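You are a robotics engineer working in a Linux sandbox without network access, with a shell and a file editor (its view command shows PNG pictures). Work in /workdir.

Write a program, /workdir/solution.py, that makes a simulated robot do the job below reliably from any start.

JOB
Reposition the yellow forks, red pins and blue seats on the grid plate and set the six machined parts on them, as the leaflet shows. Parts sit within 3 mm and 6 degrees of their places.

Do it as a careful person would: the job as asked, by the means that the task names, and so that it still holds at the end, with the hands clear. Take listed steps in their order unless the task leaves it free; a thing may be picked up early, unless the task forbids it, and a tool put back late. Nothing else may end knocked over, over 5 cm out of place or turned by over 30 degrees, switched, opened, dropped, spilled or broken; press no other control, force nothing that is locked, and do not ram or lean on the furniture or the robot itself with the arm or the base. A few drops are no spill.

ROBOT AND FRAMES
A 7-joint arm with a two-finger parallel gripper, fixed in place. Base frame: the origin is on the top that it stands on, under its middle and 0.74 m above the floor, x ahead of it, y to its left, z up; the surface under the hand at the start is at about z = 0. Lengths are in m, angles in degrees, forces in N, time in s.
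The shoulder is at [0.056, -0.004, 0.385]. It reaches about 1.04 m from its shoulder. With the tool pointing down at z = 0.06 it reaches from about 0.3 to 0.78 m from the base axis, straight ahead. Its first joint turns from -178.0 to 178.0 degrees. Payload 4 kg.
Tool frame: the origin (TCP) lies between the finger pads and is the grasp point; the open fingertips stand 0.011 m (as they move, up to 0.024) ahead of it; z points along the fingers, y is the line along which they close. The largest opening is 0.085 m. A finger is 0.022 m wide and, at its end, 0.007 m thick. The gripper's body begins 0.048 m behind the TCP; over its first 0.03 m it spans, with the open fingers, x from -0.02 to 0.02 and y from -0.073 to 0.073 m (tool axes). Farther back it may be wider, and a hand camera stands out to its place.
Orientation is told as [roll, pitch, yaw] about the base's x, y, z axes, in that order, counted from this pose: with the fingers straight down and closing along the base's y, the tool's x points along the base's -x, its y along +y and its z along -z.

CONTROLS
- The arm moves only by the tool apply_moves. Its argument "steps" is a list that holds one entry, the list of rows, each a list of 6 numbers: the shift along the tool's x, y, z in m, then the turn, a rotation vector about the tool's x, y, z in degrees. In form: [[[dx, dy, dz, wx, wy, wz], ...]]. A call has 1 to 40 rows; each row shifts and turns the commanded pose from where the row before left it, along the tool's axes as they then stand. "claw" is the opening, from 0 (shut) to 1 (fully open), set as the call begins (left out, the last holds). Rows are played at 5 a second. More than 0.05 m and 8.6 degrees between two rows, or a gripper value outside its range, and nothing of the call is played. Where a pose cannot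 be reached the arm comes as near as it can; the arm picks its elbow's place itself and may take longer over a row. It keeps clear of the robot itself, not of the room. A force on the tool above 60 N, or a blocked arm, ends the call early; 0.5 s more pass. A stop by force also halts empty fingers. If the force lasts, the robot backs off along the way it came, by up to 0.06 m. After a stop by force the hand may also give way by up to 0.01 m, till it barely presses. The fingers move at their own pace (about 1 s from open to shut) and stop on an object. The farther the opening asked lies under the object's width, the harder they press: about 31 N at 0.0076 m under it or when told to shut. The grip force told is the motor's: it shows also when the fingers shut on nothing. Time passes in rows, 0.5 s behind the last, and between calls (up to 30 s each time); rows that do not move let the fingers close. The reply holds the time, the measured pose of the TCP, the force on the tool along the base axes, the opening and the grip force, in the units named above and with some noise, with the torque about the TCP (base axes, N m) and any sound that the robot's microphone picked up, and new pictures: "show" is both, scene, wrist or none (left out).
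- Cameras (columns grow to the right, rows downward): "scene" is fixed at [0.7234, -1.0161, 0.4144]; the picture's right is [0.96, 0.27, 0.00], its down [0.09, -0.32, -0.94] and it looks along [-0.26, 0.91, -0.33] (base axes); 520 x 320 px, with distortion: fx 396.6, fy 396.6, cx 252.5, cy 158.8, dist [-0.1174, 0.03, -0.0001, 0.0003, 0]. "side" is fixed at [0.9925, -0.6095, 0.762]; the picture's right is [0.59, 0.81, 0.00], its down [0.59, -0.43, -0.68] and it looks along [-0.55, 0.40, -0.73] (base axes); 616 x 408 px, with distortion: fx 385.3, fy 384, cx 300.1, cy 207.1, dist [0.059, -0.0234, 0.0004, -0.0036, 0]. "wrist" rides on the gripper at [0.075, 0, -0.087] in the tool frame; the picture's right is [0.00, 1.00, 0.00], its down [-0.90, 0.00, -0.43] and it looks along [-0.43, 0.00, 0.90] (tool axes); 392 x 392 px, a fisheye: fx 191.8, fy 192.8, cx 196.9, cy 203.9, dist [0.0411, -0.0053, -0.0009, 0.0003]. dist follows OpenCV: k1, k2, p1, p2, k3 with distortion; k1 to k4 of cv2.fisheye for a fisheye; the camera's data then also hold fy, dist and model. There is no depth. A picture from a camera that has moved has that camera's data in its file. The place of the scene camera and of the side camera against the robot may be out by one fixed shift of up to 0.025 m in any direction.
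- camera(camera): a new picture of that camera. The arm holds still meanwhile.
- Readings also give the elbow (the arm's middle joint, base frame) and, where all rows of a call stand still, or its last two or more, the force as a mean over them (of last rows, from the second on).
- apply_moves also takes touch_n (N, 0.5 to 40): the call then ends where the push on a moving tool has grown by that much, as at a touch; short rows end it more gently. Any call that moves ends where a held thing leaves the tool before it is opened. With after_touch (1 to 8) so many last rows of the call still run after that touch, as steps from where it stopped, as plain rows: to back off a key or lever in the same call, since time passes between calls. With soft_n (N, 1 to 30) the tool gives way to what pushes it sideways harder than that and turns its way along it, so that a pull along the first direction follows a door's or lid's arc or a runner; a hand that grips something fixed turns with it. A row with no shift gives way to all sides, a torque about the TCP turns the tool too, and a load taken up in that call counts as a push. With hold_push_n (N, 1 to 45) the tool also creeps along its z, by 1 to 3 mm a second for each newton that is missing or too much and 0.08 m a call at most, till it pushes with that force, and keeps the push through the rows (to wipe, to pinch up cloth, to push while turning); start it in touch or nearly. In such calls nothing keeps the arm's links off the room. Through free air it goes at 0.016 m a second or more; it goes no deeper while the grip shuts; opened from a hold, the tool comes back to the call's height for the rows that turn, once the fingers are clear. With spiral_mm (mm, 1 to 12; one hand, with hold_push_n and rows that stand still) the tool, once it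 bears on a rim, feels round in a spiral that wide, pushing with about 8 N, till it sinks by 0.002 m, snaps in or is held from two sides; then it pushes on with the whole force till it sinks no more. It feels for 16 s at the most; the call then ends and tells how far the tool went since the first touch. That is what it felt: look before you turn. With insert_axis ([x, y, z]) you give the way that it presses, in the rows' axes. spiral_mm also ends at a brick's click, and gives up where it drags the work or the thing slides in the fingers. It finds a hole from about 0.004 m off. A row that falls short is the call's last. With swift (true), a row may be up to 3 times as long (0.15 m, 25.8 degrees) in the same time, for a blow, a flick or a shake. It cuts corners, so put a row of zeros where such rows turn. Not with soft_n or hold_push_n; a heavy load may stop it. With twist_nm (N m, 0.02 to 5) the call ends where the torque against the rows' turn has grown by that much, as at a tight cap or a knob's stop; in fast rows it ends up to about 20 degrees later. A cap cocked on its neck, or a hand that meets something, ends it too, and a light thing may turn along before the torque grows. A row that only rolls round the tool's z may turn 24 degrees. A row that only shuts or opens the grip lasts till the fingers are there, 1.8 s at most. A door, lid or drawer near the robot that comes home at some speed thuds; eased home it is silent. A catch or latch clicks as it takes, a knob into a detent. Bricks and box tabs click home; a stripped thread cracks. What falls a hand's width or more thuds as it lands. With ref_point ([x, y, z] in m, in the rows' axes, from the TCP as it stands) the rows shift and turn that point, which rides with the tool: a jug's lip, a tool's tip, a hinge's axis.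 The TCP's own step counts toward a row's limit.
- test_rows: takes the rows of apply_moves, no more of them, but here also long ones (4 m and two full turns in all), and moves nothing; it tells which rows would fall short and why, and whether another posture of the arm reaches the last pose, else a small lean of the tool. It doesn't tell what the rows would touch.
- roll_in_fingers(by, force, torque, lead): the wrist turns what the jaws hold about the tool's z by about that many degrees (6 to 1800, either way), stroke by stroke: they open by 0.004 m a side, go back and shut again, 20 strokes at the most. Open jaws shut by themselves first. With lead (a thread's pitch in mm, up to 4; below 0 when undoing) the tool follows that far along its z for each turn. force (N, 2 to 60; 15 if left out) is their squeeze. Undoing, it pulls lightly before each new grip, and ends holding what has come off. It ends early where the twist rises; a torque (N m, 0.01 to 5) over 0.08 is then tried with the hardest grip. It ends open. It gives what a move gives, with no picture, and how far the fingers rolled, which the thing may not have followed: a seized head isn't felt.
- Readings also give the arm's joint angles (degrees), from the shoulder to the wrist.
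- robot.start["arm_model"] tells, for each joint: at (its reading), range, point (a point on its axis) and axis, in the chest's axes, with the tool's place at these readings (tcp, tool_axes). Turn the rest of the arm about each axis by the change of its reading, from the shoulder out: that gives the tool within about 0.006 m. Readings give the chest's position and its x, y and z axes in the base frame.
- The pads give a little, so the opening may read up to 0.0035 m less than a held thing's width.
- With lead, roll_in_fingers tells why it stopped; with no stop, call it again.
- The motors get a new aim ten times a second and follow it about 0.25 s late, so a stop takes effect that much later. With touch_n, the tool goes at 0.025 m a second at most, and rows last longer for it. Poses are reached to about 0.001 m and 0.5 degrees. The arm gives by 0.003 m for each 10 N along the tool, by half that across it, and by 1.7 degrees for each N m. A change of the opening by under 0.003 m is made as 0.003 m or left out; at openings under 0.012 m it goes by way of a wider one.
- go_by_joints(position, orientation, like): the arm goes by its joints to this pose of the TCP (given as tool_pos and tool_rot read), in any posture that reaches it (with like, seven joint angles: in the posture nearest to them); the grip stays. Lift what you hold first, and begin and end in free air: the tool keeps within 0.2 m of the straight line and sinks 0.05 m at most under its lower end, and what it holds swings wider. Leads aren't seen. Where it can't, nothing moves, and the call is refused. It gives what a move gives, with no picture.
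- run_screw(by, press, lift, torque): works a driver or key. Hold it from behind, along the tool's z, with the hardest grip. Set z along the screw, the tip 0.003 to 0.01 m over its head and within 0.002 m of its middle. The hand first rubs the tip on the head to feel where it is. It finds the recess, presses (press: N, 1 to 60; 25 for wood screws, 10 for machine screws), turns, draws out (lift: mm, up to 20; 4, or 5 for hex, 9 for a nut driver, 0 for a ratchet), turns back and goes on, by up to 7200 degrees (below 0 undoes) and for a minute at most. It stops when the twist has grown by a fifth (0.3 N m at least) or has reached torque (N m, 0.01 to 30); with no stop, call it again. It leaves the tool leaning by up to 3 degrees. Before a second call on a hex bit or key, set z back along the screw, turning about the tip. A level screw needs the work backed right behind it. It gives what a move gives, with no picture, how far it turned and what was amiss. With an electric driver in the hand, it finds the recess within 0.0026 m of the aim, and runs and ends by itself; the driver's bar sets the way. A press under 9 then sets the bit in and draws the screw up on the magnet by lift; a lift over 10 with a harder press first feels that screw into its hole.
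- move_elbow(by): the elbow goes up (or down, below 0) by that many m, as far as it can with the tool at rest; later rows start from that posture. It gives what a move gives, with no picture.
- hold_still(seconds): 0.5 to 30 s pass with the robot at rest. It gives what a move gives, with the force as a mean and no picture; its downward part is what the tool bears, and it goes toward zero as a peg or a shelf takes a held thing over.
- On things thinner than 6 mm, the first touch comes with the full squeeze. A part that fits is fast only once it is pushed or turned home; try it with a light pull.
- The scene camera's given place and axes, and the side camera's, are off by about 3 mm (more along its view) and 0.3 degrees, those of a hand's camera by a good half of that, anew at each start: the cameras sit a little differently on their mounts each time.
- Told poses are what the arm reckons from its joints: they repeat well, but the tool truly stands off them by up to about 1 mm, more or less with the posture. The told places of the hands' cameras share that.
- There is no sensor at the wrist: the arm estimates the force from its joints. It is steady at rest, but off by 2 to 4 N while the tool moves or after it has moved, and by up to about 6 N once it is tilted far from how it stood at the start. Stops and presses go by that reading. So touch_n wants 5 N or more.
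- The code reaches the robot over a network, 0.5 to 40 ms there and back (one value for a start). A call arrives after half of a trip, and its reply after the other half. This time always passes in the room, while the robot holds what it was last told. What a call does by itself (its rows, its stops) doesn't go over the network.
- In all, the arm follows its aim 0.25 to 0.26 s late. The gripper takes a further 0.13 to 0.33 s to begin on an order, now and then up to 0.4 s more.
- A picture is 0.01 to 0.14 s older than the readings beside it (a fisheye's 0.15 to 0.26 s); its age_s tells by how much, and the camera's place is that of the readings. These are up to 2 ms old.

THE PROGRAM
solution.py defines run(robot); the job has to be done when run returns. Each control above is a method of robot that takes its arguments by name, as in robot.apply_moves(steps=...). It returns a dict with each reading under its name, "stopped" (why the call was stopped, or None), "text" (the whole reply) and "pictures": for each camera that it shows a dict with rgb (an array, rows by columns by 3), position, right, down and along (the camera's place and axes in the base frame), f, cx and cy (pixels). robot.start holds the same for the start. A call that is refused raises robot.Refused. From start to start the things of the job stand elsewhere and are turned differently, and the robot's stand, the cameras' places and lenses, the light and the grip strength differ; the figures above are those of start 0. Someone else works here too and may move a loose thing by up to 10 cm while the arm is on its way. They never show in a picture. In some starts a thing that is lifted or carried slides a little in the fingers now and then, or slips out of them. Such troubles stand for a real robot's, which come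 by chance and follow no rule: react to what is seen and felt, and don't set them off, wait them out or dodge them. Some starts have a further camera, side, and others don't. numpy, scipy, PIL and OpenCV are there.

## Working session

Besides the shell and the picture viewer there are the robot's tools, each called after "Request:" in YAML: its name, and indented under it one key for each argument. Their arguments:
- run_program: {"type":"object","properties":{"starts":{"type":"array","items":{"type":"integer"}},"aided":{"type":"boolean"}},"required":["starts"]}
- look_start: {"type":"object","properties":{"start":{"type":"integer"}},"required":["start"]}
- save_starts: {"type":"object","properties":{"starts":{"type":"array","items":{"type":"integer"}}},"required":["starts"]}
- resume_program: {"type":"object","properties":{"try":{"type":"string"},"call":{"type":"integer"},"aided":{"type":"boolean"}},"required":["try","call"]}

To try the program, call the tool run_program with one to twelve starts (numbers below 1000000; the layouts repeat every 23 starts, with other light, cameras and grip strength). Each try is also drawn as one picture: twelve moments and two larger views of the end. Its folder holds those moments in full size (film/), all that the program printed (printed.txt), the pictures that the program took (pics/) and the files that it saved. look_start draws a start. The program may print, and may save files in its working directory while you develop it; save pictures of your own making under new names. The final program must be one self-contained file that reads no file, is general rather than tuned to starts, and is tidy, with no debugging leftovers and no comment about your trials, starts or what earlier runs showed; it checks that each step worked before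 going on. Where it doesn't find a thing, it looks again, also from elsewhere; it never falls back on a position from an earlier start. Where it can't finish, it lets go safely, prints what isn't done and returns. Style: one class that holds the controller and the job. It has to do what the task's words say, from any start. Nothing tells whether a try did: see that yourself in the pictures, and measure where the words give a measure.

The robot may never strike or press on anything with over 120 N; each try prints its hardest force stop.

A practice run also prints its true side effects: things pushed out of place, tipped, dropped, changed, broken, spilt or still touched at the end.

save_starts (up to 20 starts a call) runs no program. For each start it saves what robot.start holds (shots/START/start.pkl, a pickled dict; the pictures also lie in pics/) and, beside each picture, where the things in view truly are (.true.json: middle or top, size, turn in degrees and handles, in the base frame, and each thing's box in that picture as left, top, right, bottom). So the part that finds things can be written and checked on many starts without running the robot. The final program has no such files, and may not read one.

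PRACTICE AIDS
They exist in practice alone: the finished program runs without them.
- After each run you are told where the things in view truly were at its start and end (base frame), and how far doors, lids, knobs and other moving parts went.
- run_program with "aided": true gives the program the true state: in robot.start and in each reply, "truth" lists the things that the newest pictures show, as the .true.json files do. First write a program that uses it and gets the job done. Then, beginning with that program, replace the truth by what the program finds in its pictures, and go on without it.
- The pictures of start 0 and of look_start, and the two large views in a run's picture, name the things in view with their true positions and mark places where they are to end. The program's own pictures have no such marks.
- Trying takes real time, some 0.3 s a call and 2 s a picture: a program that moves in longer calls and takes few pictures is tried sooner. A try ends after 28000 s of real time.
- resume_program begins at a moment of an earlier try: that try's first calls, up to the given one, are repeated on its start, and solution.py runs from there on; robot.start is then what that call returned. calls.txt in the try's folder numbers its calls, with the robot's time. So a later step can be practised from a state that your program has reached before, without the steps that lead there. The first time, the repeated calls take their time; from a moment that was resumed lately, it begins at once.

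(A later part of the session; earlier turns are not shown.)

View /workdir/v/a.png

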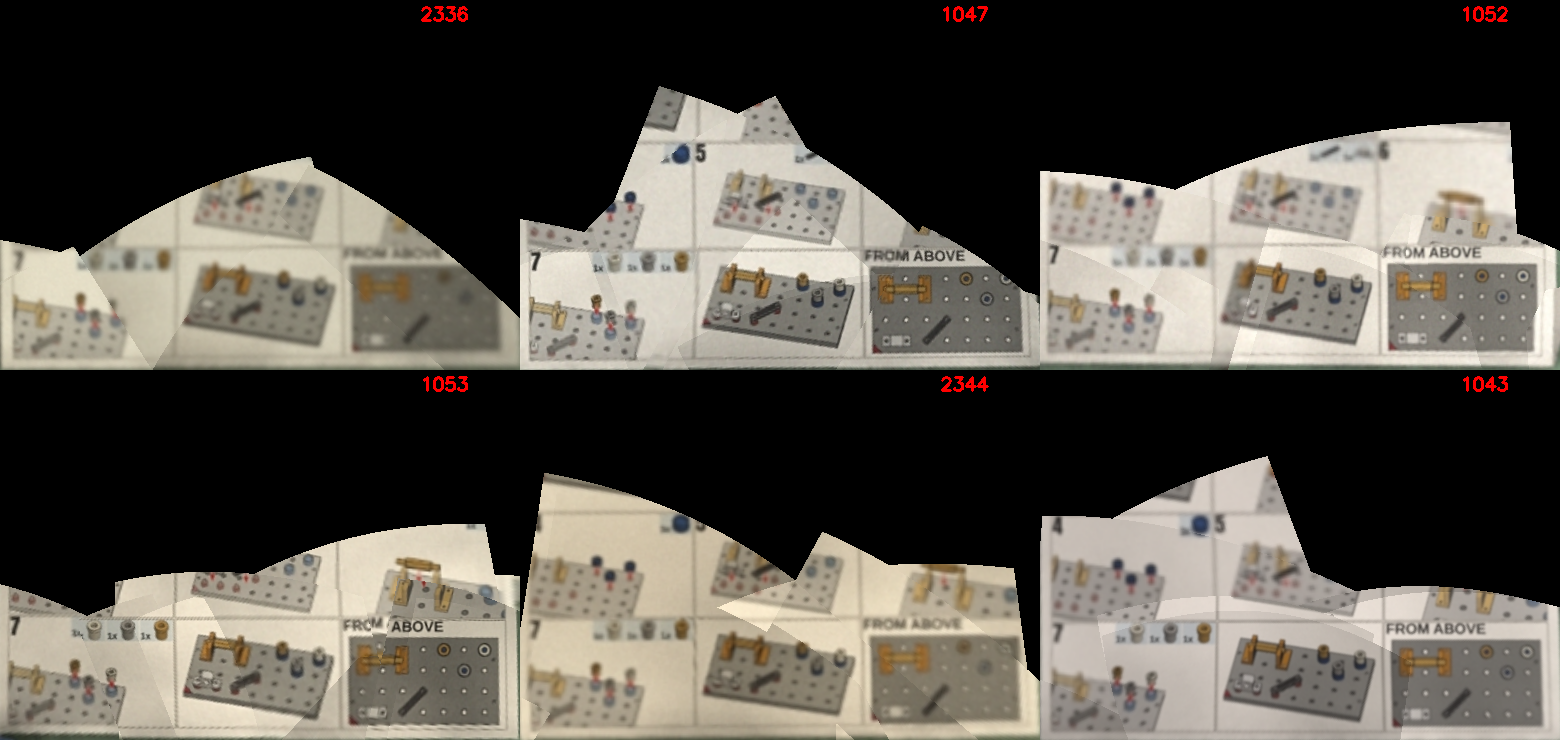

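View /workdir/runs/040_start2028/film.png

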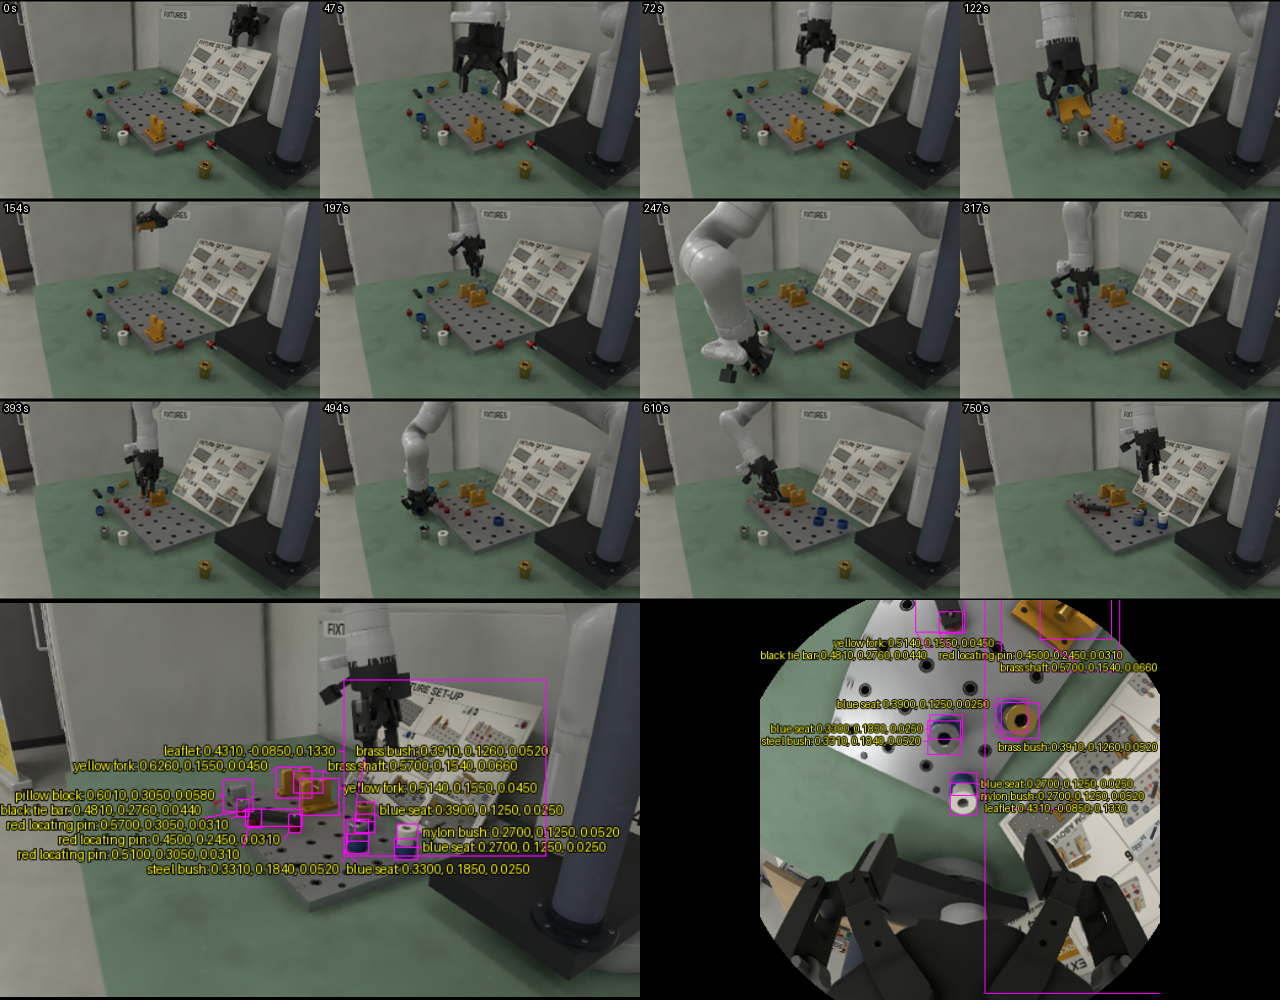

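Request:
run_program:
  starts: [1056,1057,48211,137904,250337,361580,472093,583446,694719,705262,816875,927138]

```text
start 1056: the program ran to its end; ended at 746 s after 385 calls; force stops 0; side effects: none; picture: runs/041_start1056/film.png
truly, at the start (base frame, m): yellow fork middle [0.399, 0.363, 0.011], turned 174.0 degrees; yellow fork middle [0.35, 0.191, 0.045], turned 180.0 degrees; red locating pin middle [0.732, 0.072, 0.024], turned -100.0 degrees; red locating pin middle [0.261, 0.25, 0.024], turned -155.0 degrees; red locating pin middle [0.633, 0.332, 0.024], turned -128.0 degrees; red locating pin middle [0.695, -0.019, 0.012], turned 10.0 degrees; blue seat middle [0.76, 0.168, 0.019], turned -84.0 degrees; blue seat middle [0.953, 0.261, 0.018], turned 89.0 degrees; blue seat middle [0.55, 0.327, 0.019], turned 0.0 degrees; brass shaft middle [0.903, 0.012, 0.012], turned 54.0 degrees; pillow block middle [0.859, 0.313, 0.022], turned 111.0 degrees; black tie bar middle [0.772, -0.033, 0.008], turned 11.0 degrees; brass bush middle [0.266, 0.126, 0.02], turned -106.0 degrees; steel bush middle [0.547, 0.015, 0.02], turned 59.0 degrees; nylon bush middle [0.322, 0.398, 0.02], turned 69.0 degrees; leaflet middle [0.467, -0.148, 0.133], turned 175.0 degrees
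truly, at the end (base frame, m): yellow fork middle [0.676, 0.105, 0.045], turned 90.0 degrees; yellow fork middle [0.564, 0.105, 0.045], turned -90.0 degrees; red locating pin middle [0.561, 0.255, 0.031], turned -57.0 degrees; red locating pin middle [0.68, 0.255, 0.031], turned 11.0 degrees; red locating pin middle [0.62, 0.255, 0.031], turned -96.0 degrees; red locating pin middle [0.5, 0.195, 0.031], turned 64.0 degrees; blue seat middle [0.38, 0.135, 0.025], turned 103.0 degrees; blue seat middle [0.44, 0.075, 0.025], turned 30.0 degrees; blue seat middle [0.32, 0.075, 0.025], turned -123.0 degrees; brass shaft middle [0.62, 0.104, 0.066], turned 180.0 degrees; pillow block middle [0.651, 0.255, 0.058], turned 179.0 degrees; black tie bar middle [0.53, 0.225, 0.044], turned 45.0 degrees; brass bush middle [0.44, 0.076, 0.052], turned -45.0 degrees; steel bush middle [0.38, 0.134, 0.052], turned 165.0 degrees; nylon bush middle [0.32, 0.075, 0.052], turned 68.0 degrees; leaflet middle [0.467, -0.148, 0.133], turned 175.0 degrees
Trying again: the fork slipped.
All is in place.

start 1057: the program ran to its end; ended at 811 s after 424 calls; force stops 0; side effects: none; picture: runs/041_start1057/film.png
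truly, at the start (base frame, m): yellow fork middle [0.25, 0.301, 0.045], turned 180.0 degrees; yellow fork middle [0.454, 0.422, 0.018], turned -14.0 degrees; red locating pin middle [0.268, 0.421, 0.024], turned -93.0 degrees; red locating pin middle [0.416, 0.459, 0.024], turned -22.0 degrees; red locating pin middle [0.266, 0.463, 0.024], turned -91.0 degrees; red locating pin middle [0.328, 0.396, 0.012], turned 2.0 degrees; blue seat middle [0.363, 0.052, 0.019], turned -180.0 degrees; blue seat middle [0.519, 0.044, 0.019], turned -177.0 degrees; blue seat middle [0.625, 0.071, 0.018], turned 58.0 degrees; brass shaft middle [0.703, 0.384, 0.012], turned -164.0 degrees; pillow block middle [0.653, 0.27, 0.022], turned 87.0 degrees; black tie bar middle [0.781, 0.25, 0.008], turned 56.0 degrees; brass bush middle [0.197, 0.438, 0.02], turned 171.0 degrees; steel bush middle [-0.003, 0.275, 0.02], turned 113.0 degrees; nylon bush middle [0.135, 0.204, 0.02], turned 162.0 degrees; leaflet middle [0.448, -0.087, 0.133], turned -179.0 degrees
truly, at the end (base frame, m): yellow fork middle [0.464, 0.155, 0.045], turned -90.0 degrees; yellow fork middle [0.576, 0.155, 0.045], turned 90.0 degrees; red locating pin middle [0.4, 0.245, 0.031], turned -64.0 degrees; red locating pin middle [0.58, 0.305, 0.031], turned 155.0 degrees; red locating pin middle [0.46, 0.305, 0.031], turned -138.0 degrees; red locating pin middle [0.52, 0.305, 0.031], turned 162.0 degrees; blue seat middle [0.28, 0.185, 0.025], turned 49.0 degrees; blue seat middle [0.34, 0.125, 0.025], turned 142.0 degrees; blue seat middle [0.22, 0.125, 0.025], turned 14.0 degrees; brass shaft middle [0.52, 0.155, 0.066], turned -180.0 degrees; pillow block middle [0.551, 0.305, 0.058], turned 0.0 degrees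; black tie bar middle [0.431, 0.276, 0.044], turned -135.0 degrees; brass bush middle [0.34, 0.126, 0.052], turned -97.0 degrees; steel bush middle [0.28, 0.185, 0.052], turned 94.0 degrees; nylon bush middle [0.22, 0.124, 0.052], turned 131.0 degrees; leaflet middle [0.448, -0.087, 0.133], turned -179.0 degrees
Trying again: the fork slipped.
All is in place.

start 48211: the program ran to its end; ended at 1020 s after 542 calls; force stops 0; side effects: none; picture: runs/041_start48211/film.png
truly, at the start (base frame, m): yellow fork middle [0.221, 0.468, 0.018], turned 121.0 degrees; yellow fork middle [0.25, 0.241, 0.045], turned -180.0 degrees; red locating pin middle [0.168, 0.238, 0.024], turned -73.0 degrees; red locating pin middle [0.503, 0.078, 0.024], turned -12.0 degrees; red locating pin middle [0.466, 0.45, 0.024], turned 91.0 degrees; red locating pin middle [0.132, 0.393, 0.012], turned -56.0 degrees; blue seat middle [0.618, 0.446, 0.018], turned 2.0 degrees; blue seat middle [0.364, 0.379, 0.019], turned -2.0 degrees; blue seat middle [0.339, 0.069, 0.018], turned -19.0 degrees; brass shaft middle [0.82, 0.078, 0.012], turned 90.0 degrees; pillow block middle [0.7, 0.499, 0.022], turned -106.0 degrees; black tie bar middle [0.743, 0.208, 0.008], turned 166.0 degrees; brass bush middle [0.221, 0.376, 0.02], turned -17.0 degrees; steel bush middle [0.117, 0.431, 0.02], turned 7.0 degrees; nylon bush middle [0.098, 0.271, 0.02], turned -164.0 degrees; leaflet middle [0.369, -0.087, 0.133], turned 179.0 degrees
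truly, at the end (base frame, m): yellow fork middle [0.464, 0.155, 0.045], turned -89.0 degrees; yellow fork middle [0.576, 0.155, 0.045], turned 90.0 degrees; red locating pin middle [0.58, 0.305, 0.031], turned 80.0 degrees; red locating pin middle [0.46, 0.305, 0.031], turned -124.0 degrees; red locating pin middle [0.4, 0.245, 0.031], turned 122.0 degrees; red locating pin middle [0.521, 0.305, 0.031], turned -123.0 degrees; blue seat middle [0.22, 0.125, 0.025], turned -70.0 degrees; blue seat middle [0.28, 0.185, 0.025], turned 72.0 degrees; blue seat middle [0.34, 0.125, 0.025], turned -49.0 degrees; brass shaft middle [0.521, 0.155, 0.066], turned 180.0 degrees; pillow block middle [0.551, 0.305, 0.058], turned 179.0 degrees; black tie bar middle [0.43, 0.276, 0.044], turned -135.0 degrees; brass bush middle [0.341, 0.125, 0.052], turned -145.0 degrees; steel bush middle [0.28, 0.186, 0.052], turned -119.0 degrees; nylon bush middle [0.221, 0.126, 0.052], turned 167.0 degrees; leaflet middle [0.369, -0.087, 0.133], turned 179.0 degrees
Trying again: the fork slipped.
Trying again: the pin slipped.
Trying again: the pin slipped.
Trying again: the seat slipped.
Trying again: the brass bush slipped.
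Trying again: the brass bush slipped.
All is in place.

start 137904: the program ran to its end; ended at 640 s after 341 calls; force stops 0; side effects: none; picture: runs/041_start137904/film.png
truly, at the start (base frame, m): yellow fork middle [0.606, 0.032, 0.018], turned -143.0 degrees; yellow fork middle [0.7, 0.209, 0.045], turned 0.0 degrees; red locating pin middle [0.294, 0.058, 0.024], turned 33.0 degrees; red locating pin middle [0.313, 0.14, 0.024], turned -72.0 degrees; red locating pin middle [0.625, -0.06, 0.012], turned 168.0 degrees; red locating pin middle [0.884, 0.214, 0.024], turned 17.0 degrees; blue seat middle [0.42, 0.083, 0.018], turned 60.0 degrees; blue seat middle [0.37, 0.401, 0.019], turned 178.0 degrees; blue seat middle [0.291, 0.255, 0.019], turned 91.0 degrees; brass shaft middle [0.093, 0.331, 0.012], turned 91.0 degrees; pillow block middle [0.406, 0.013, 0.022], turned 16.0 degrees; black tie bar middle [0.218, 0.294, 0.008], turned 120.0 degrees; brass bush middle [0.784, 0.202, 0.02], turned 135.0 degrees; steel bush middle [0.744, -0.039, 0.02], turned 135.0 degrees; nylon bush middle [0.753, 0.096, 0.02], turned -167.0 degrees; leaflet middle [0.664, 0.476, 0.133], turned 2.0 degrees
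truly, at the end (base frame, m): yellow fork middle [0.374, 0.295, 0.045], turned -90.0 degrees; yellow fork middle [0.486, 0.295, 0.045], turned 90.0 degrees; red locating pin middle [0.37, 0.145, 0.031], turned 1.0 degrees; red locating pin middle [0.43, 0.145, 0.031], turned -73.0 degrees; red locating pin middle [0.55, 0.205, 0.031], turned -25.0 degrees; red locating pin middle [0.49, 0.145, 0.031], turned -17.0 degrees; blue seat middle [0.61, 0.325, 0.025], turned 167.0 degrees; blue seat middle [0.67, 0.266, 0.025], turned 128.0 degrees; blue seat middle [0.73, 0.326, 0.025], turned -1.0 degrees; brass shaft middle [0.43, 0.296, 0.066], turned 0.0 degrees; pillow block middle [0.401, 0.145, 0.058], turned 0.0 degrees; black tie bar middle [0.52, 0.176, 0.044], turned 45.0 degrees; brass bush middle [0.61, 0.325, 0.052], turned 133.0 degrees; steel bush middle [0.67, 0.266, 0.052], turned 135.0 degrees; nylon bush middle [0.73, 0.326, 0.052], turned -165.0 degrees; leaflet middle [0.664, 0.476, 0.133], turned 2.0 degrees
All is in place.

start 250337: the program ran to its end; ended at 1101 s after 548 calls; force stops 0; side effects: none; picture: runs/041_start250337/film.png
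truly, at the start (base frame, m): yellow fork middle [0.823, 0.212, 0.018], turned -77.0 degrees; yellow fork middle [0.714, 0.136, 0.028], turned 19.0 degrees; red locating pin middle [0.263, 0.513, 0.024], turned -46.0 degrees; red locating pin middle [0.225, 0.171, 0.012], turned -90.0 degrees; red locating pin middle [0.378, 0.104, 0.012], turned 0.0 degrees; red locating pin middle [0.264, 0.225, 0.024], turned 42.0 degrees; blue seat middle [0.606, 0.432, 0.018], turned 33.0 degrees; blue seat middle [0.366, 0.051, 0.018], turned 54.0 degrees; blue seat middle [0.462, 0.449, 0.019], turned -2.0 degrees; brass shaft middle [0.075, 0.261, 0.012], turned 1.0 degrees; pillow block middle [0.187, 0.533, 0.022], turned -71.0 degrees; black tie bar middle [0.262, 0.003, 0.008], turned 143.0 degrees; brass bush middle [0.515, 0.146, 0.02], turned -161.0 degrees; steel bush middle [0.826, 0.33, 0.02], turned 16.0 degrees; nylon bush middle [0.855, 0.128, 0.02], turned 168.0 degrees; leaflet middle [0.519, 0.6, 0.133], turned -4.0 degrees
truly, at the end (base frame, m): yellow fork middle [0.324, 0.345, 0.045], turned -90.0 degrees; yellow fork middle [0.436, 0.345, 0.045], turned 90.0 degrees; red locating pin middle [0.32, 0.196, 0.031], turned -17.0 degrees; red locating pin middle [0.38, 0.195, 0.031], turned -152.0 degrees; red locating pin middle [0.5, 0.256, 0.031], turned 41.0 degrees; red locating pin middle [0.44, 0.196, 0.031], turned 30.0 degrees; blue seat middle [0.56, 0.375, 0.025], turned -57.0 degrees; blue seat middle [0.68, 0.376, 0.025], turned -17.0 degrees; blue seat middle [0.62, 0.315, 0.025], turned -167.0 degrees; brass shaft middle [0.38, 0.346, 0.066], turned 0.0 degrees; pillow block middle [0.349, 0.196, 0.058], turned 179.0 degrees; black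 tie bar middle [0.47, 0.226, 0.044], turned -135.0 degrees; brass bush middle [0.56, 0.375, 0.052], turned -159.0 degrees; steel bush middle [0.62, 0.315, 0.052], turned 150.0 degrees; nylon bush middle [0.681, 0.376, 0.052], turned 137.0 degrees; leaflet middle [0.519, 0.6, 0.133], turned -4.0 degrees
Trying again: the pin slipped.
Trying again: the seat slipped.
Trying again: the seat slipped.
Trying again: the steel bush slipped.
All is in place.

start 361580: the program ran to its end; ended at 786 s after 392 calls; force stops 0; side effects: none; picture: runs/041_start361580/film.png
truly, at the start (base frame, m): yellow fork middle [0.448, 0.479, 0.018], turned -37.0 degrees; yellow fork middle [0.074, 0.362, 0.018], turned 13.0 degrees; red locating pin middle [0.602, 0.057, 0.024], turned -172.0 degrees; red locating pin middle [0.604, 0.414, 0.024], turned -174.0 degrees; red locating pin middle [0.528, 0.04, 0.012], turned -4.0 degrees; red locating pin middle [0.224, 0.365, 0.024], turned -99.0 degrees; blue seat middle [0.745, 0.259, 0.018], turned 74.0 degrees; blue seat middle [0.282, 0.363, 0.018], turned -176.0 degrees; blue seat middle [0.602, 0.386, 0.019], turned -177.0 degrees; brass shaft middle [0.698, 0.117, 0.012], turned -118.0 degrees; pillow block middle [0.853, 0.173, 0.022], turned -17.0 degrees; black tie bar middle [0.779, 0.339, 0.008], turned 12.0 degrees; brass bush middle [0.507, 0.391, 0.02], turned -5.0 degrees; steel bush middle [0.164, 0.088, 0.02], turned 144.0 degrees; nylon bush middle [0.304, 0.046, 0.02], turned 148.0 degrees; leaflet middle [0.58, -0.087, 0.133], turned 177.0 degrees
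truly, at the end (base frame, m): yellow fork middle [0.626, 0.155, 0.045], turned 90.0 degrees; yellow fork middle [0.514, 0.155, 0.045], turned -90.0 degrees; red locating pin middle [0.511, 0.305, 0.031], turned 54.0 degrees; red locating pin middle [0.57, 0.305, 0.031], turned -84.0 degrees; red locating pin middle [0.45, 0.245, 0.031], turned 41.0 degrees; red locating pin middle [0.63, 0.304, 0.031], turned -85.0 degrees; blue seat middle [0.27, 0.125, 0.025], turned -134.0 degrees; blue seat middle [0.33, 0.185, 0.025], turned 175.0 degrees; blue seat middle [0.39, 0.125, 0.025], turned 40.0 degrees; brass shaft middle [0.571, 0.156, 0.066], turned 180.0 degrees; pillow block middle [0.6, 0.305, 0.058], turned 0.0 degrees; black tie bar middle [0.481, 0.275, 0.044], turned -135.0 degrees; brass bush middle [0.391, 0.125, 0.052], turned 38.0 degrees; steel bush middle [0.33, 0.186, 0.052], turned -95.0 degrees; nylon bush middle [0.27, 0.126, 0.052], turned -136.0 degrees; leaflet middle [0.58, -0.087, 0.133], turned 177.0 degrees
All is in place.

start 472093: the program ran to its end; ended at 846 s after 413 calls; force stops 0; side effects: none; picture: runs/041_start472093/film.png
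truly, at the start (base frame, m): yellow fork middle [0.577, -0.43, 0.018], turned -40.0 degrees; yellow fork middle [0.365, -0.19, 0.027], turned -28.0 degrees; red locating pin middle [0.384, 0.013, 0.024], turned 166.0 degrees; red locating pin middle [0.69, -0.055, 0.012], turned 136.0 degrees; red locating pin middle [0.567, 0.031, 0.024], turned 174.0 degrees; red locating pin middle [0.493, -0.285, 0.024], turned 170.0 degrees; blue seat middle [0.321, 0.151, 0.018], turned 76.0 degrees; blue seat middle [0.484, 0.135, 0.019], turned -146.0 degrees; blue seat middle [0.259, -0.152, 0.018], turned 134.0 degrees; brass shaft middle [0.346, 0.068, 0.012], turned 43.0 degrees; pillow block middle [0.185, -0.071, 0.022], turned -89.0 degrees; black tie bar middle [0.259, 0.011, 0.008], turned -31.0 degrees; brass bush middle [0.646, -0.543, 0.02], turned -87.0 degrees; steel bush middle [0.84, -0.341, 0.02], turned -55.0 degrees; nylon bush middle [0.398, -0.348, 0.02], turned 115.0 degrees; leaflet middle [0.718, 0.087, 0.133], turned -44.0 degrees
truly, at the end (base frame, m): yellow fork middle [0.473, 0.015, 0.045], turned -135.0 degrees; yellow fork middle [0.552, -0.064, 0.045], turned 45.0 degrees; red locating pin middle [0.364, -0.089, 0.031], turned 154.0 degrees; red locating pin middle [0.534, -0.173, 0.031], turned 49.0 degrees; red locating pin middle [0.449, -0.173, 0.031], turned 69.0 degrees; red locating pin middle [0.407, -0.131, 0.031], turned -68.0 degrees; blue seat middle [0.661, -0.215, 0.025], turned 56.0 degrees; blue seat middle [0.746, -0.215, 0.025], turned 129.0 degrees; blue seat middle [0.661, -0.131, 0.025], turned 130.0 degrees; brass shaft middle [0.513, -0.024, 0.066], turned -45.0 degrees; pillow block middle [0.386, -0.11,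 0.058], turned -45.0 degrees; black tie bar middle [0.493, -0.173, 0.044], turned 0.0 degrees; brass bush middle [0.662, -0.131, 0.052], turned -86.0 degrees; steel bush middle [0.661, -0.214, 0.052], turned 25.0 degrees; nylon bush middle [0.747, -0.215, 0.052], turned 43.0 degrees; leaflet middle [0.718, 0.087, 0.133], turned -44.0 degrees
All is in place.

start 583446: the program ran to its end; ended at 797 s after 390 calls; force stops 0; side effects: none; picture: runs/041_start583446/film.png
truly, at the start (base frame, m): yellow fork middle [0.823, 0.211, 0.018], turned -77.0 degrees; yellow fork middle [0.714, 0.135, 0.028], turned 19.0 degrees; red locating pin middle [0.263, 0.513, 0.024], turned -46.0 degrees; red locating pin middle [0.225, 0.171, 0.012], turned -90.0 degrees; red locating pin middle [0.378, 0.104, 0.012], turned 0.0 degrees; red locating pin middle [0.264, 0.225, 0.024], turned 42.0 degrees; blue seat middle [0.606, 0.432, 0.018], turned 32.0 degrees; blue seat middle [0.366, 0.05, 0.018], turned 54.0 degrees; blue seat middle [0.463, 0.449, 0.019], turned -2.0 degrees; brass shaft middle [0.075, 0.261, 0.012], turned 1.0 degrees; pillow block middle [0.188, 0.533, 0.022], turned -71.0 degrees; black tie bar middle [0.262, 0.003, 0.008], turned 143.0 degrees; brass bush middle [0.515, 0.146, 0.02], turned -161.0 degrees; steel bush middle [0.826, 0.329, 0.02], turned 16.0 degrees; nylon bush middle [0.855, 0.128, 0.02], turned 168.0 degrees; leaflet middle [0.519, 0.6, 0.133], turned -4.0 degrees
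truly, at the end (base frame, m): yellow fork middle [0.324, 0.345, 0.045], turned -90.0 degrees; yellow fork middle [0.436, 0.345, 0.045], turned 90.0 degrees; red locating pin middle [0.32, 0.195, 0.031], turned -15.0 degrees; red locating pin middle [0.5, 0.255, 0.031], turned 176.0 degrees; red locating pin middle [0.38, 0.195, 0.031], turned -109.0 degrees; red locating pin middle [0.44, 0.195, 0.031], turned 27.0 degrees; blue seat middle [0.56, 0.375, 0.025], turned -59.0 degrees; blue seat middle [0.68, 0.375, 0.025], turned -51.0 degrees; blue seat middle [0.62, 0.316, 0.025], turned -170.0 degrees; brass shaft middle [0.381, 0.345, 0.066], turned 0.0 degrees; pillow block middle [0.35, 0.195, 0.058], turned 0.0 degrees; black tie bar middle [0.471, 0.226, 0.044], turned -135.0 degrees; brass bush middle [0.559, 0.375, 0.052], turned -148.0 degrees; steel bush middle [0.621, 0.316, 0.052], turned -30.0 degrees; nylon bush middle [0.681, 0.376, 0.052], turned -175.0 degrees; leaflet middle [0.519, 0.6, 0.133], turned -4.0 degrees
All is in place.

start 694719: the program ran to its end; ended at 830 s after 411 calls; force stops 0; side effects: none; picture: runs/041_start694719/film.png
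truly, at the start (base frame, m): yellow fork middle [0.3, 0.301, 0.045], turned -180.0 degrees; yellow fork middle [0.419, 0.052, 0.011], turned 0.0 degrees; red locating pin middle [0.217, 0.257, 0.024], turned 144.0 degrees; red locating pin middle [0.175, 0.166, 0.012], turned -93.0 degrees; red locating pin middle [0.58, 0.438, 0.024], turned 48.0 degrees; red locating pin middle [0.395, 0.357, 0.024], turned 5.0 degrees; blue seat middle [0.653, 0.051, 0.019], turned -1.0 degrees; blue seat middle [0.79, 0.275, 0.018], turned -6.0 degrees; blue seat middle [0.512, 0.412, 0.018], turned 19.0 degrees; brass shaft middle [0.873, 0.171, 0.012], turned 132.0 degrees; pillow block middle [0.783, -0.024, 0.022], turned -154.0 degrees; black tie bar middle [0.813, 0.338, 0.008], turned 178.0 degrees; brass bush middle [0.09, 0.27, 0.02], turned -145.0 degrees; steel bush middle [0.401, 0.433, 0.02], turned 16.0 degrees; nylon bush middle [0.34, 0.392, 0.02], turned -167.0 degrees; leaflet middle [0.431, -0.087, 0.133], turned 177.0 degrees
truly, at the end (base frame, m): yellow fork middle [0.514, 0.155, 0.045], turned -90.0 degrees; yellow fork middle [0.626, 0.155, 0.045], turned 90.0 degrees; red locating pin middle [0.63, 0.305, 0.031], turned -50.0 degrees; red locating pin middle [0.57, 0.305, 0.031], turned 72.0 degrees; red locating pin middle [0.45, 0.245, 0.031], turned 62.0 degrees; red locating pin middle [0.51, 0.305, 0.031], turned 94.0 degrees; blue seat middle [0.33, 0.186, 0.025], turned -147.0 degrees; blue seat middle [0.39, 0.125, 0.025], turned -174.0 degrees; blue seat middle [0.27, 0.125, 0.025], turned -13.0 degrees; brass shaft middle [0.57, 0.154, 0.066], turned 180.0 degrees; pillow block middle [0.6, 0.304, 0.058], turned -180.0 degrees; black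 tie bar middle [0.481, 0.276, 0.044], turned 45.0 degrees; brass bush middle [0.39, 0.125, 0.052], turned -146.0 degrees; steel bush middle [0.331, 0.186, 0.052], turned 16.0 degrees; nylon bush middle [0.271, 0.126, 0.052], turned 135.0 degrees; leaflet middle [0.431, -0.087, 0.133], turned 177.0 degrees
Trying again: the pillow block slipped.
All is in place.

start 705262: the program ran to its end; ended at 600 s after 315 calls; force stops 0; side effects: none; picture: runs/041_start705262/film.png
truly, at the start (base frame, m): yellow fork middle [0.458, 0.32, 0.041], turned 138.0 degrees; yellow fork middle [0.315, 0.317, 0.041], turned 148.0 degrees; red locating pin middle [0.693, 0.221, 0.024], turned 169.0 degrees; red locating pin middle [0.651, 0.012, 0.024], turned 11.0 degrees; red locating pin middle [0.145, 0.4, 0.024], turned 164.0 degrees; red locating pin middle [0.688, 0.273, 0.024], turned -161.0 degrees; blue seat middle [0.705, 0.099, 0.018], turned -20.0 degrees; blue seat middle [0.57, 0.195, 0.025], turned 180.0 degrees; blue seat middle [0.278, -0.001, 0.019], turned -180.0 degrees; brass shaft middle [0.78, 0.108, 0.012], turned 112.0 degrees; pillow block middle [0.766, 0.251, 0.022], turned -108.0 degrees; black tie bar middle [0.672, 0.403, 0.008], turned -111.0 degrees; brass bush middle [0.097, 0.319, 0.02], turned 86.0 degrees; steel bush middle [0.332, 0.397, 0.02], turned 86.0 degrees; nylon bush middle [0.393, -0.004, 0.02], turned -55.0 degrees
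truly, at the end (base frame, m): yellow fork middle [0.514, 0.105, 0.045], turned -90.0 degrees; yellow fork middle [0.626, 0.105, 0.045], turned 90.0 degrees; red locating pin middle [0.63, 0.255, 0.031], turned 158.0 degrees; red locating pin middle [0.57, 0.255, 0.031], turned -110.0 degrees; red locating pin middle [0.51, 0.255, 0.031], turned 168.0 degrees; red locating pin middle [0.45, 0.195, 0.031], turned -132.0 degrees; blue seat middle [0.27, 0.075, 0.025], turned -94.0 degrees; blue seat middle [0.39, 0.075, 0.025], turned -62.0 degrees; blue seat middle [0.33, 0.135, 0.025], turned 1.0 degrees; brass shaft middle [0.57, 0.105, 0.066], turned 0.0 degrees; pillow block middle [0.6, 0.255, 0.058], turned -180.0 degrees; black tie bar middle [0.48, 0.225, 0.044], turned 45.0 degrees; brass bush middle [0.39, 0.076, 0.052], turned 43.0 degrees; steel bush middle [0.33, 0.136, 0.052], turned 86.0 degrees; nylon bush middle [0.27, 0.075, 0.052], turned -118.0 degrees; leaflet middle [0.423, -0.151, 0.133], turned 180.0 degrees
All is in place.

start 816875: the program ran to its end; ended at 842 s after 419 calls; force stops 0; side effects: none; picture: runs/041_start816875/film.png
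truly, at the start (base frame, m): yellow fork middle [0.364, 0.214, 0.018], turned 176.0 degrees; yellow fork middle [0.431, 0.065, 0.045], turned -135.0 degrees; red locating pin middle [0.662, 0.053, 0.024], turned -62.0 degrees; red locating pin middle [0.628, 0.451, 0.024], turned 179.0 degrees; red locating pin middle [0.475, 0.275, 0.024], turned 11.0 degrees; red locating pin middle [0.349, 0.146, 0.012], turned -33.0 degrees; blue seat middle [0.825, 0.191, 0.019], turned 47.0 degrees; blue seat middle [0.561, 0.374, 0.018], turned 67.0 degrees; blue seat middle [0.258, 0.163, 0.018], turned -52.0 degrees; brass shaft middle [0.826, 0.402, 0.012], turned 151.0 degrees; pillow block middle [0.457, 0.378, 0.022], turned -54.0 degrees; black tie bar middle [0.548, 0.49, 0.008], turned 174.0 degrees; brass bush middle [0.325, -0.053, 0.02], turned -131.0 degrees; steel bush middle [0.317, 0.038, 0.02], turned -129.0 degrees; nylon bush middle [0.226, -0.02, 0.02], turned -108.0 degrees; leaflet middle [0.734, -0.076, 0.133], turned -136.0 degrees
truly, at the end (base frame, m): yellow fork middle [0.643, 0.155, 0.045], turned -45.0 degrees; yellow fork middle [0.722, 0.234, 0.045], turned 135.0 degrees; red locating pin middle [0.534, 0.258, 0.031], turned -136.0 degrees; red locating pin middle [0.619, 0.343, 0.031], turned -84.0 degrees; red locating pin middle [0.576, 0.301, 0.031], turned 81.0 degrees; red locating pin middle [0.534, 0.174, 0.031], turned 131.0 degrees; blue seat middle [0.491, -0.039, 0.025], turned -66.0 degrees; blue seat middle [0.491, 0.046, 0.025], turned 127.0 degrees; blue seat middle [0.576, 0.046, 0.025], turned -173.0 degrees; brass shaft middle [0.682, 0.196, 0.066], turned 45.0 degrees; pillow block middle [0.598, 0.323, 0.058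], turned 45.0 degrees; black tie bar middle [0.534, 0.215, 0.044], turned 90.0 degrees; brass bush middle [0.576, 0.045, 0.052], turned 124.0 degrees; steel bush middle [0.492, 0.045, 0.052], turned 127.0 degrees; nylon bush middle [0.492, -0.04, 0.052], turned 138.0 degrees; leaflet middle [0.734, -0.076, 0.133], turned -136.0 degrees
Trying again: the pin slipped.
Trying again: the shaft slipped.
All is in place.

start 927138: the program ran to its end; ended at 739 s after 384 calls; force stops 0; side effects: none; picture: runs/041_start927138/film.png
truly, at the start (base frame, m): yellow fork middle [0.7, -0.251, 0.045], turned 0.0 degrees; yellow fork middle [0.578, -0.34, 0.018], turned 103.0 degrees; red locating pin middle [0.372, -0.373, 0.024], turned 150.0 degrees; red locating pin middle [0.495, -0.022, 0.024], turned 122.0 degrees; red locating pin middle [0.68, -0.324, 0.024], turned -90.0 degrees; red locating pin middle [0.473, -0.361, 0.024], turned 49.0 degrees; blue seat middle [0.331, -0.004, 0.019], turned 5.0 degrees; blue seat middle [0.669, -0.002, 0.019], turned 1.0 degrees; blue seat middle [0.61, -0.135, 0.025], turned 0.0 degrees; brass shaft middle [0.106, -0.233, 0.012], turned -18.0 degrees; pillow block middle [0.2, -0.078, 0.022], turned 117.0 degrees; black tie bar middle [0.311, -0.445, 0.008], turned -106.0 degrees; brass bush middle [0.803, -0.222, 0.02], turned 128.0 degrees; steel bush middle [0.862, -0.382, 0.02], turned -142.0 degrees; nylon bush middle [0.873, -0.22, 0.02], turned -24.0 degrees; leaflet middle [0.638, 0.14, 0.133], turned 6.0 degrees
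truly, at the end (base frame, m): yellow fork middle [0.374, -0.105, 0.045], turned -90.0 degrees; yellow fork middle [0.486, -0.105, 0.045], turned 90.0 degrees; red locating pin middle [0.431, -0.255, 0.031], turned -105.0 degrees; red locating pin middle [0.49, -0.255, 0.031], turned 46.0 degrees; red locating pin middle [0.55, -0.195, 0.031], turned -42.0 degrees; red locating pin middle [0.371, -0.255, 0.031], turned 131.0 degrees; blue seat middle [0.73, -0.075, 0.025], turned -71.0 degrees; blue seat middle [0.61, -0.075, 0.025], turned 34.0 degrees; blue seat middle [0.67, -0.135, 0.025], turned -56.0 degrees; brass shaft middle [0.43, -0.104, 0.066], turned 0.0 degrees; pillow block middle [0.401, -0.255, 0.058], turned -180.0 degrees; black tie bar middle [0.52, -0.225, 0.044], turned -135.0 degrees; brass bush middle [0.609, -0.075, 0.052], turned -141.0 degrees; steel bush middle [0.67, -0.134, 0.052], turned -97.0 degrees; nylon bush middle [0.731, -0.075, 0.052], turned 38.0 degrees
Trying again: the grip on the seat failed.
All is in place.
```

```bash
cd /workdir; cmp solution.py cache/solution_040.py && echo same; grep -nE "#" solution.py | grep -v "^[0-9]*:# -----" | cut -c1-150; grep -nE "print\(|open\(|pickle|truth|import " solution.py | cut -c1-140; python3 - <<'E'
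import ast,re,collections
s=open('solution.py').read(); t=ast.parse(s)
words=collections.Counter(re.findall(r'[A-Za-z_]\w*',s))
names=[n.name for n in ast.walk(t) if isinstance(n,(ast.FunctionDef,ast.ClassDef))]
names+=[x.id for n in t.body if isinstance(n,ast.Assign) for tg in n.targets for x in ast.walk(tg) if isinstance(x,ast.Name)]
print('unused:',[n for n in names if words[n]<2]); print('classes:',[n.name for n in t.body if isinstance(n,ast.ClassDef)])
E
```

```text
same
97:# A thing is a few prisms, in mm, standing upright on the origin, x along it.
482:        # Over the bench, polished steel stands out only where it mirrors what is above it.
601:# The usual ways to lie and those that a thing can be left in, as roll and pitch.
676:    # Steel may be as grey as the plate, but it is never as even.
1102:        # What is dropped from high up and far out may bounce out of reach.
1127:# Faces to grip (mm): closing direction, width, middle, half the contact's size
1128:# along one direction in the pads' plane and across it, and a cost.
1145:MOST_SKEW = 24 * 37 * MM  # degrees askew times width: the wider a thing, the less the closing fingers can turn it
1338:# Each place: what goes there, between which holes, its heading on the plate,
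1339:# the height of its origin over the plate and how far it slides home (mm).
1412:SETTLE = 4  # rows of rest before a picture, which is older than the readings beside it
1446:    # -- moving
1563:        # In rows the arm swings its elbow out as it likes, so only short and simple ways are gone in rows.
1579:    # -- looking
1825:    # -- planning
1920:    # -- handling
2085:    # -- the job
2127:        # Awkward things go first, while the plate is still empty round their places.
10:import collections
11:import functools
12:import itertools
13:from types import SimpleNamespace as Record
15:import cv2
16:import numpy as np
17:from scipy.optimize import least_squares
18:from scipy.spatial.transform import Rotation
2159:                print(f"Trying again: {trouble}.")
2183:                print(f"While letting go: {trouble}.")
2194:            print(f"Stopping: {trouble}.")
2197:        print(f"Not done: {', '.join(undone)}." if undone else "All is in place.")
unused: ['run', '__init__']
classes: ['Trouble', 'FixtureSetter']
```

```bash
cd /workdir && grep -n -i "trial\|start [0-9]\|earlier\|layout\|debug\|todo" solution.py; sed -n '/def come_forward/,/def travel/p' solution.py; sed -n '/def look_for_plate/,/def set_plate/p' solution.py
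```

```text
885:    lead is how far earlier views favoured the present way.
    def come_forward(self):
        """If the hand is behind the plate, brings it up over the leaflet and away from the bench's back."""
        behind = carry(inverse(self.plate), self.tool[:3, 3])[1] - PLATE_HALF[1]
        if behind > 0.05:
            top = raised(self.tool, OVER_LEAFLET)
            self.glide([top, shifted(top, -behind * self.plate[:3, 1])], step=0.03)

    def retreat(self):
        """Gets the arm out of a tight spot: up, and round toward the plate."""
        here, room, points = self.tool, self.room(), self.load_points()
        swing = np.clip(wrap(heading(self.plate[:3, 3]) - heading(here[:3, 3])), -20, 20)
        out = unit(here[:3, 3] * [1, 1, 0]) * np.clip(0.55 - np.hypot(*here[:2, 3]), -0.08, 0.08)
        share = np.linspace(0, 1, 9)
        for rise in (0.02, 0.06, 0.12, 0.2, 0.3):
            path = pose(turn(Z, swing * share)) @ shifted(here, rise * Z + share[:, None] * out)
            if crowding(room, carry(path, points)).max() < 2:
                self.glide(path[::4], step=0.02)
                return
        self.come_forward()

    def route_from_above(self, top, ends, **options):
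        """Rises to a pose, or farther, till there is a way by the joints from wherever the arm has put its elbow."""
        room, points = self.room(), self.load_points()
        for rise in (0.004, 0.04, 0.09, None, None):
            if rise is None:
                self.retreat()
            elif rise < 0.01 or top[2, 3] < 0.5:
                self.glide([shifted(top, rise * Z)], **options)
            if stops := find_route(room, points, [(0, self.joints)], ends):
                return stops
        raise Trouble("no clear way for the arm")

    def travel(self, goal, **options):
    def look_for_plate(self):
        """Looks for the plate from high up and straight ahead, where the hand is clear of all that isn't known yet."""
        top = raised(self.tool, OVER_LEAFLET)
        self.glide([top, pose(top[:3, :3], [0.5, 0, top[2, 3]])], step=0.03)
        for x, (y, yaw) in itertools.product((0.5, 0.4, 0.58), ((0.1, 90), (0, 180), (-0.1, -90))):
            goal = pose(turn(Z, yaw) @ DOWN, [x, y, OVER_LEAFLET + 0.05])
            self.swing(self.joints, postures(goal)[0][0, 0])
            self.glide([goal], rest=SETTLE)
            if (plate := find_plate(self.picture())) is not None:
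                return plate
        raise Trouble("the plate was not found")

    def find_the_plate(self):
        """Finds the plate and, from it, where the bench ends."""
        pictures = self.robot.start["pictures"]
        plates = (find_plate(make_view(pictures[name])) for name in ("wrist", "side", "scene") if name in pictures)
        plate = next((T for T in plates if T is not None), None)
        self.set_plate(self.look_for_plate() if plate is None else plate)
        behind = carry(inverse(self.plate), map_grid())[..., 1] - PLATE_HALF[1]
        self.walls = np.select([behind > 0.27, behind > 0.05], [1.0, np.minimum(0.09 + 2 * (behind - 0.05), 0.28)],
                               0.09).astype(np.float32)
        self.come_forward()

    def set_plate(self, plate):
```

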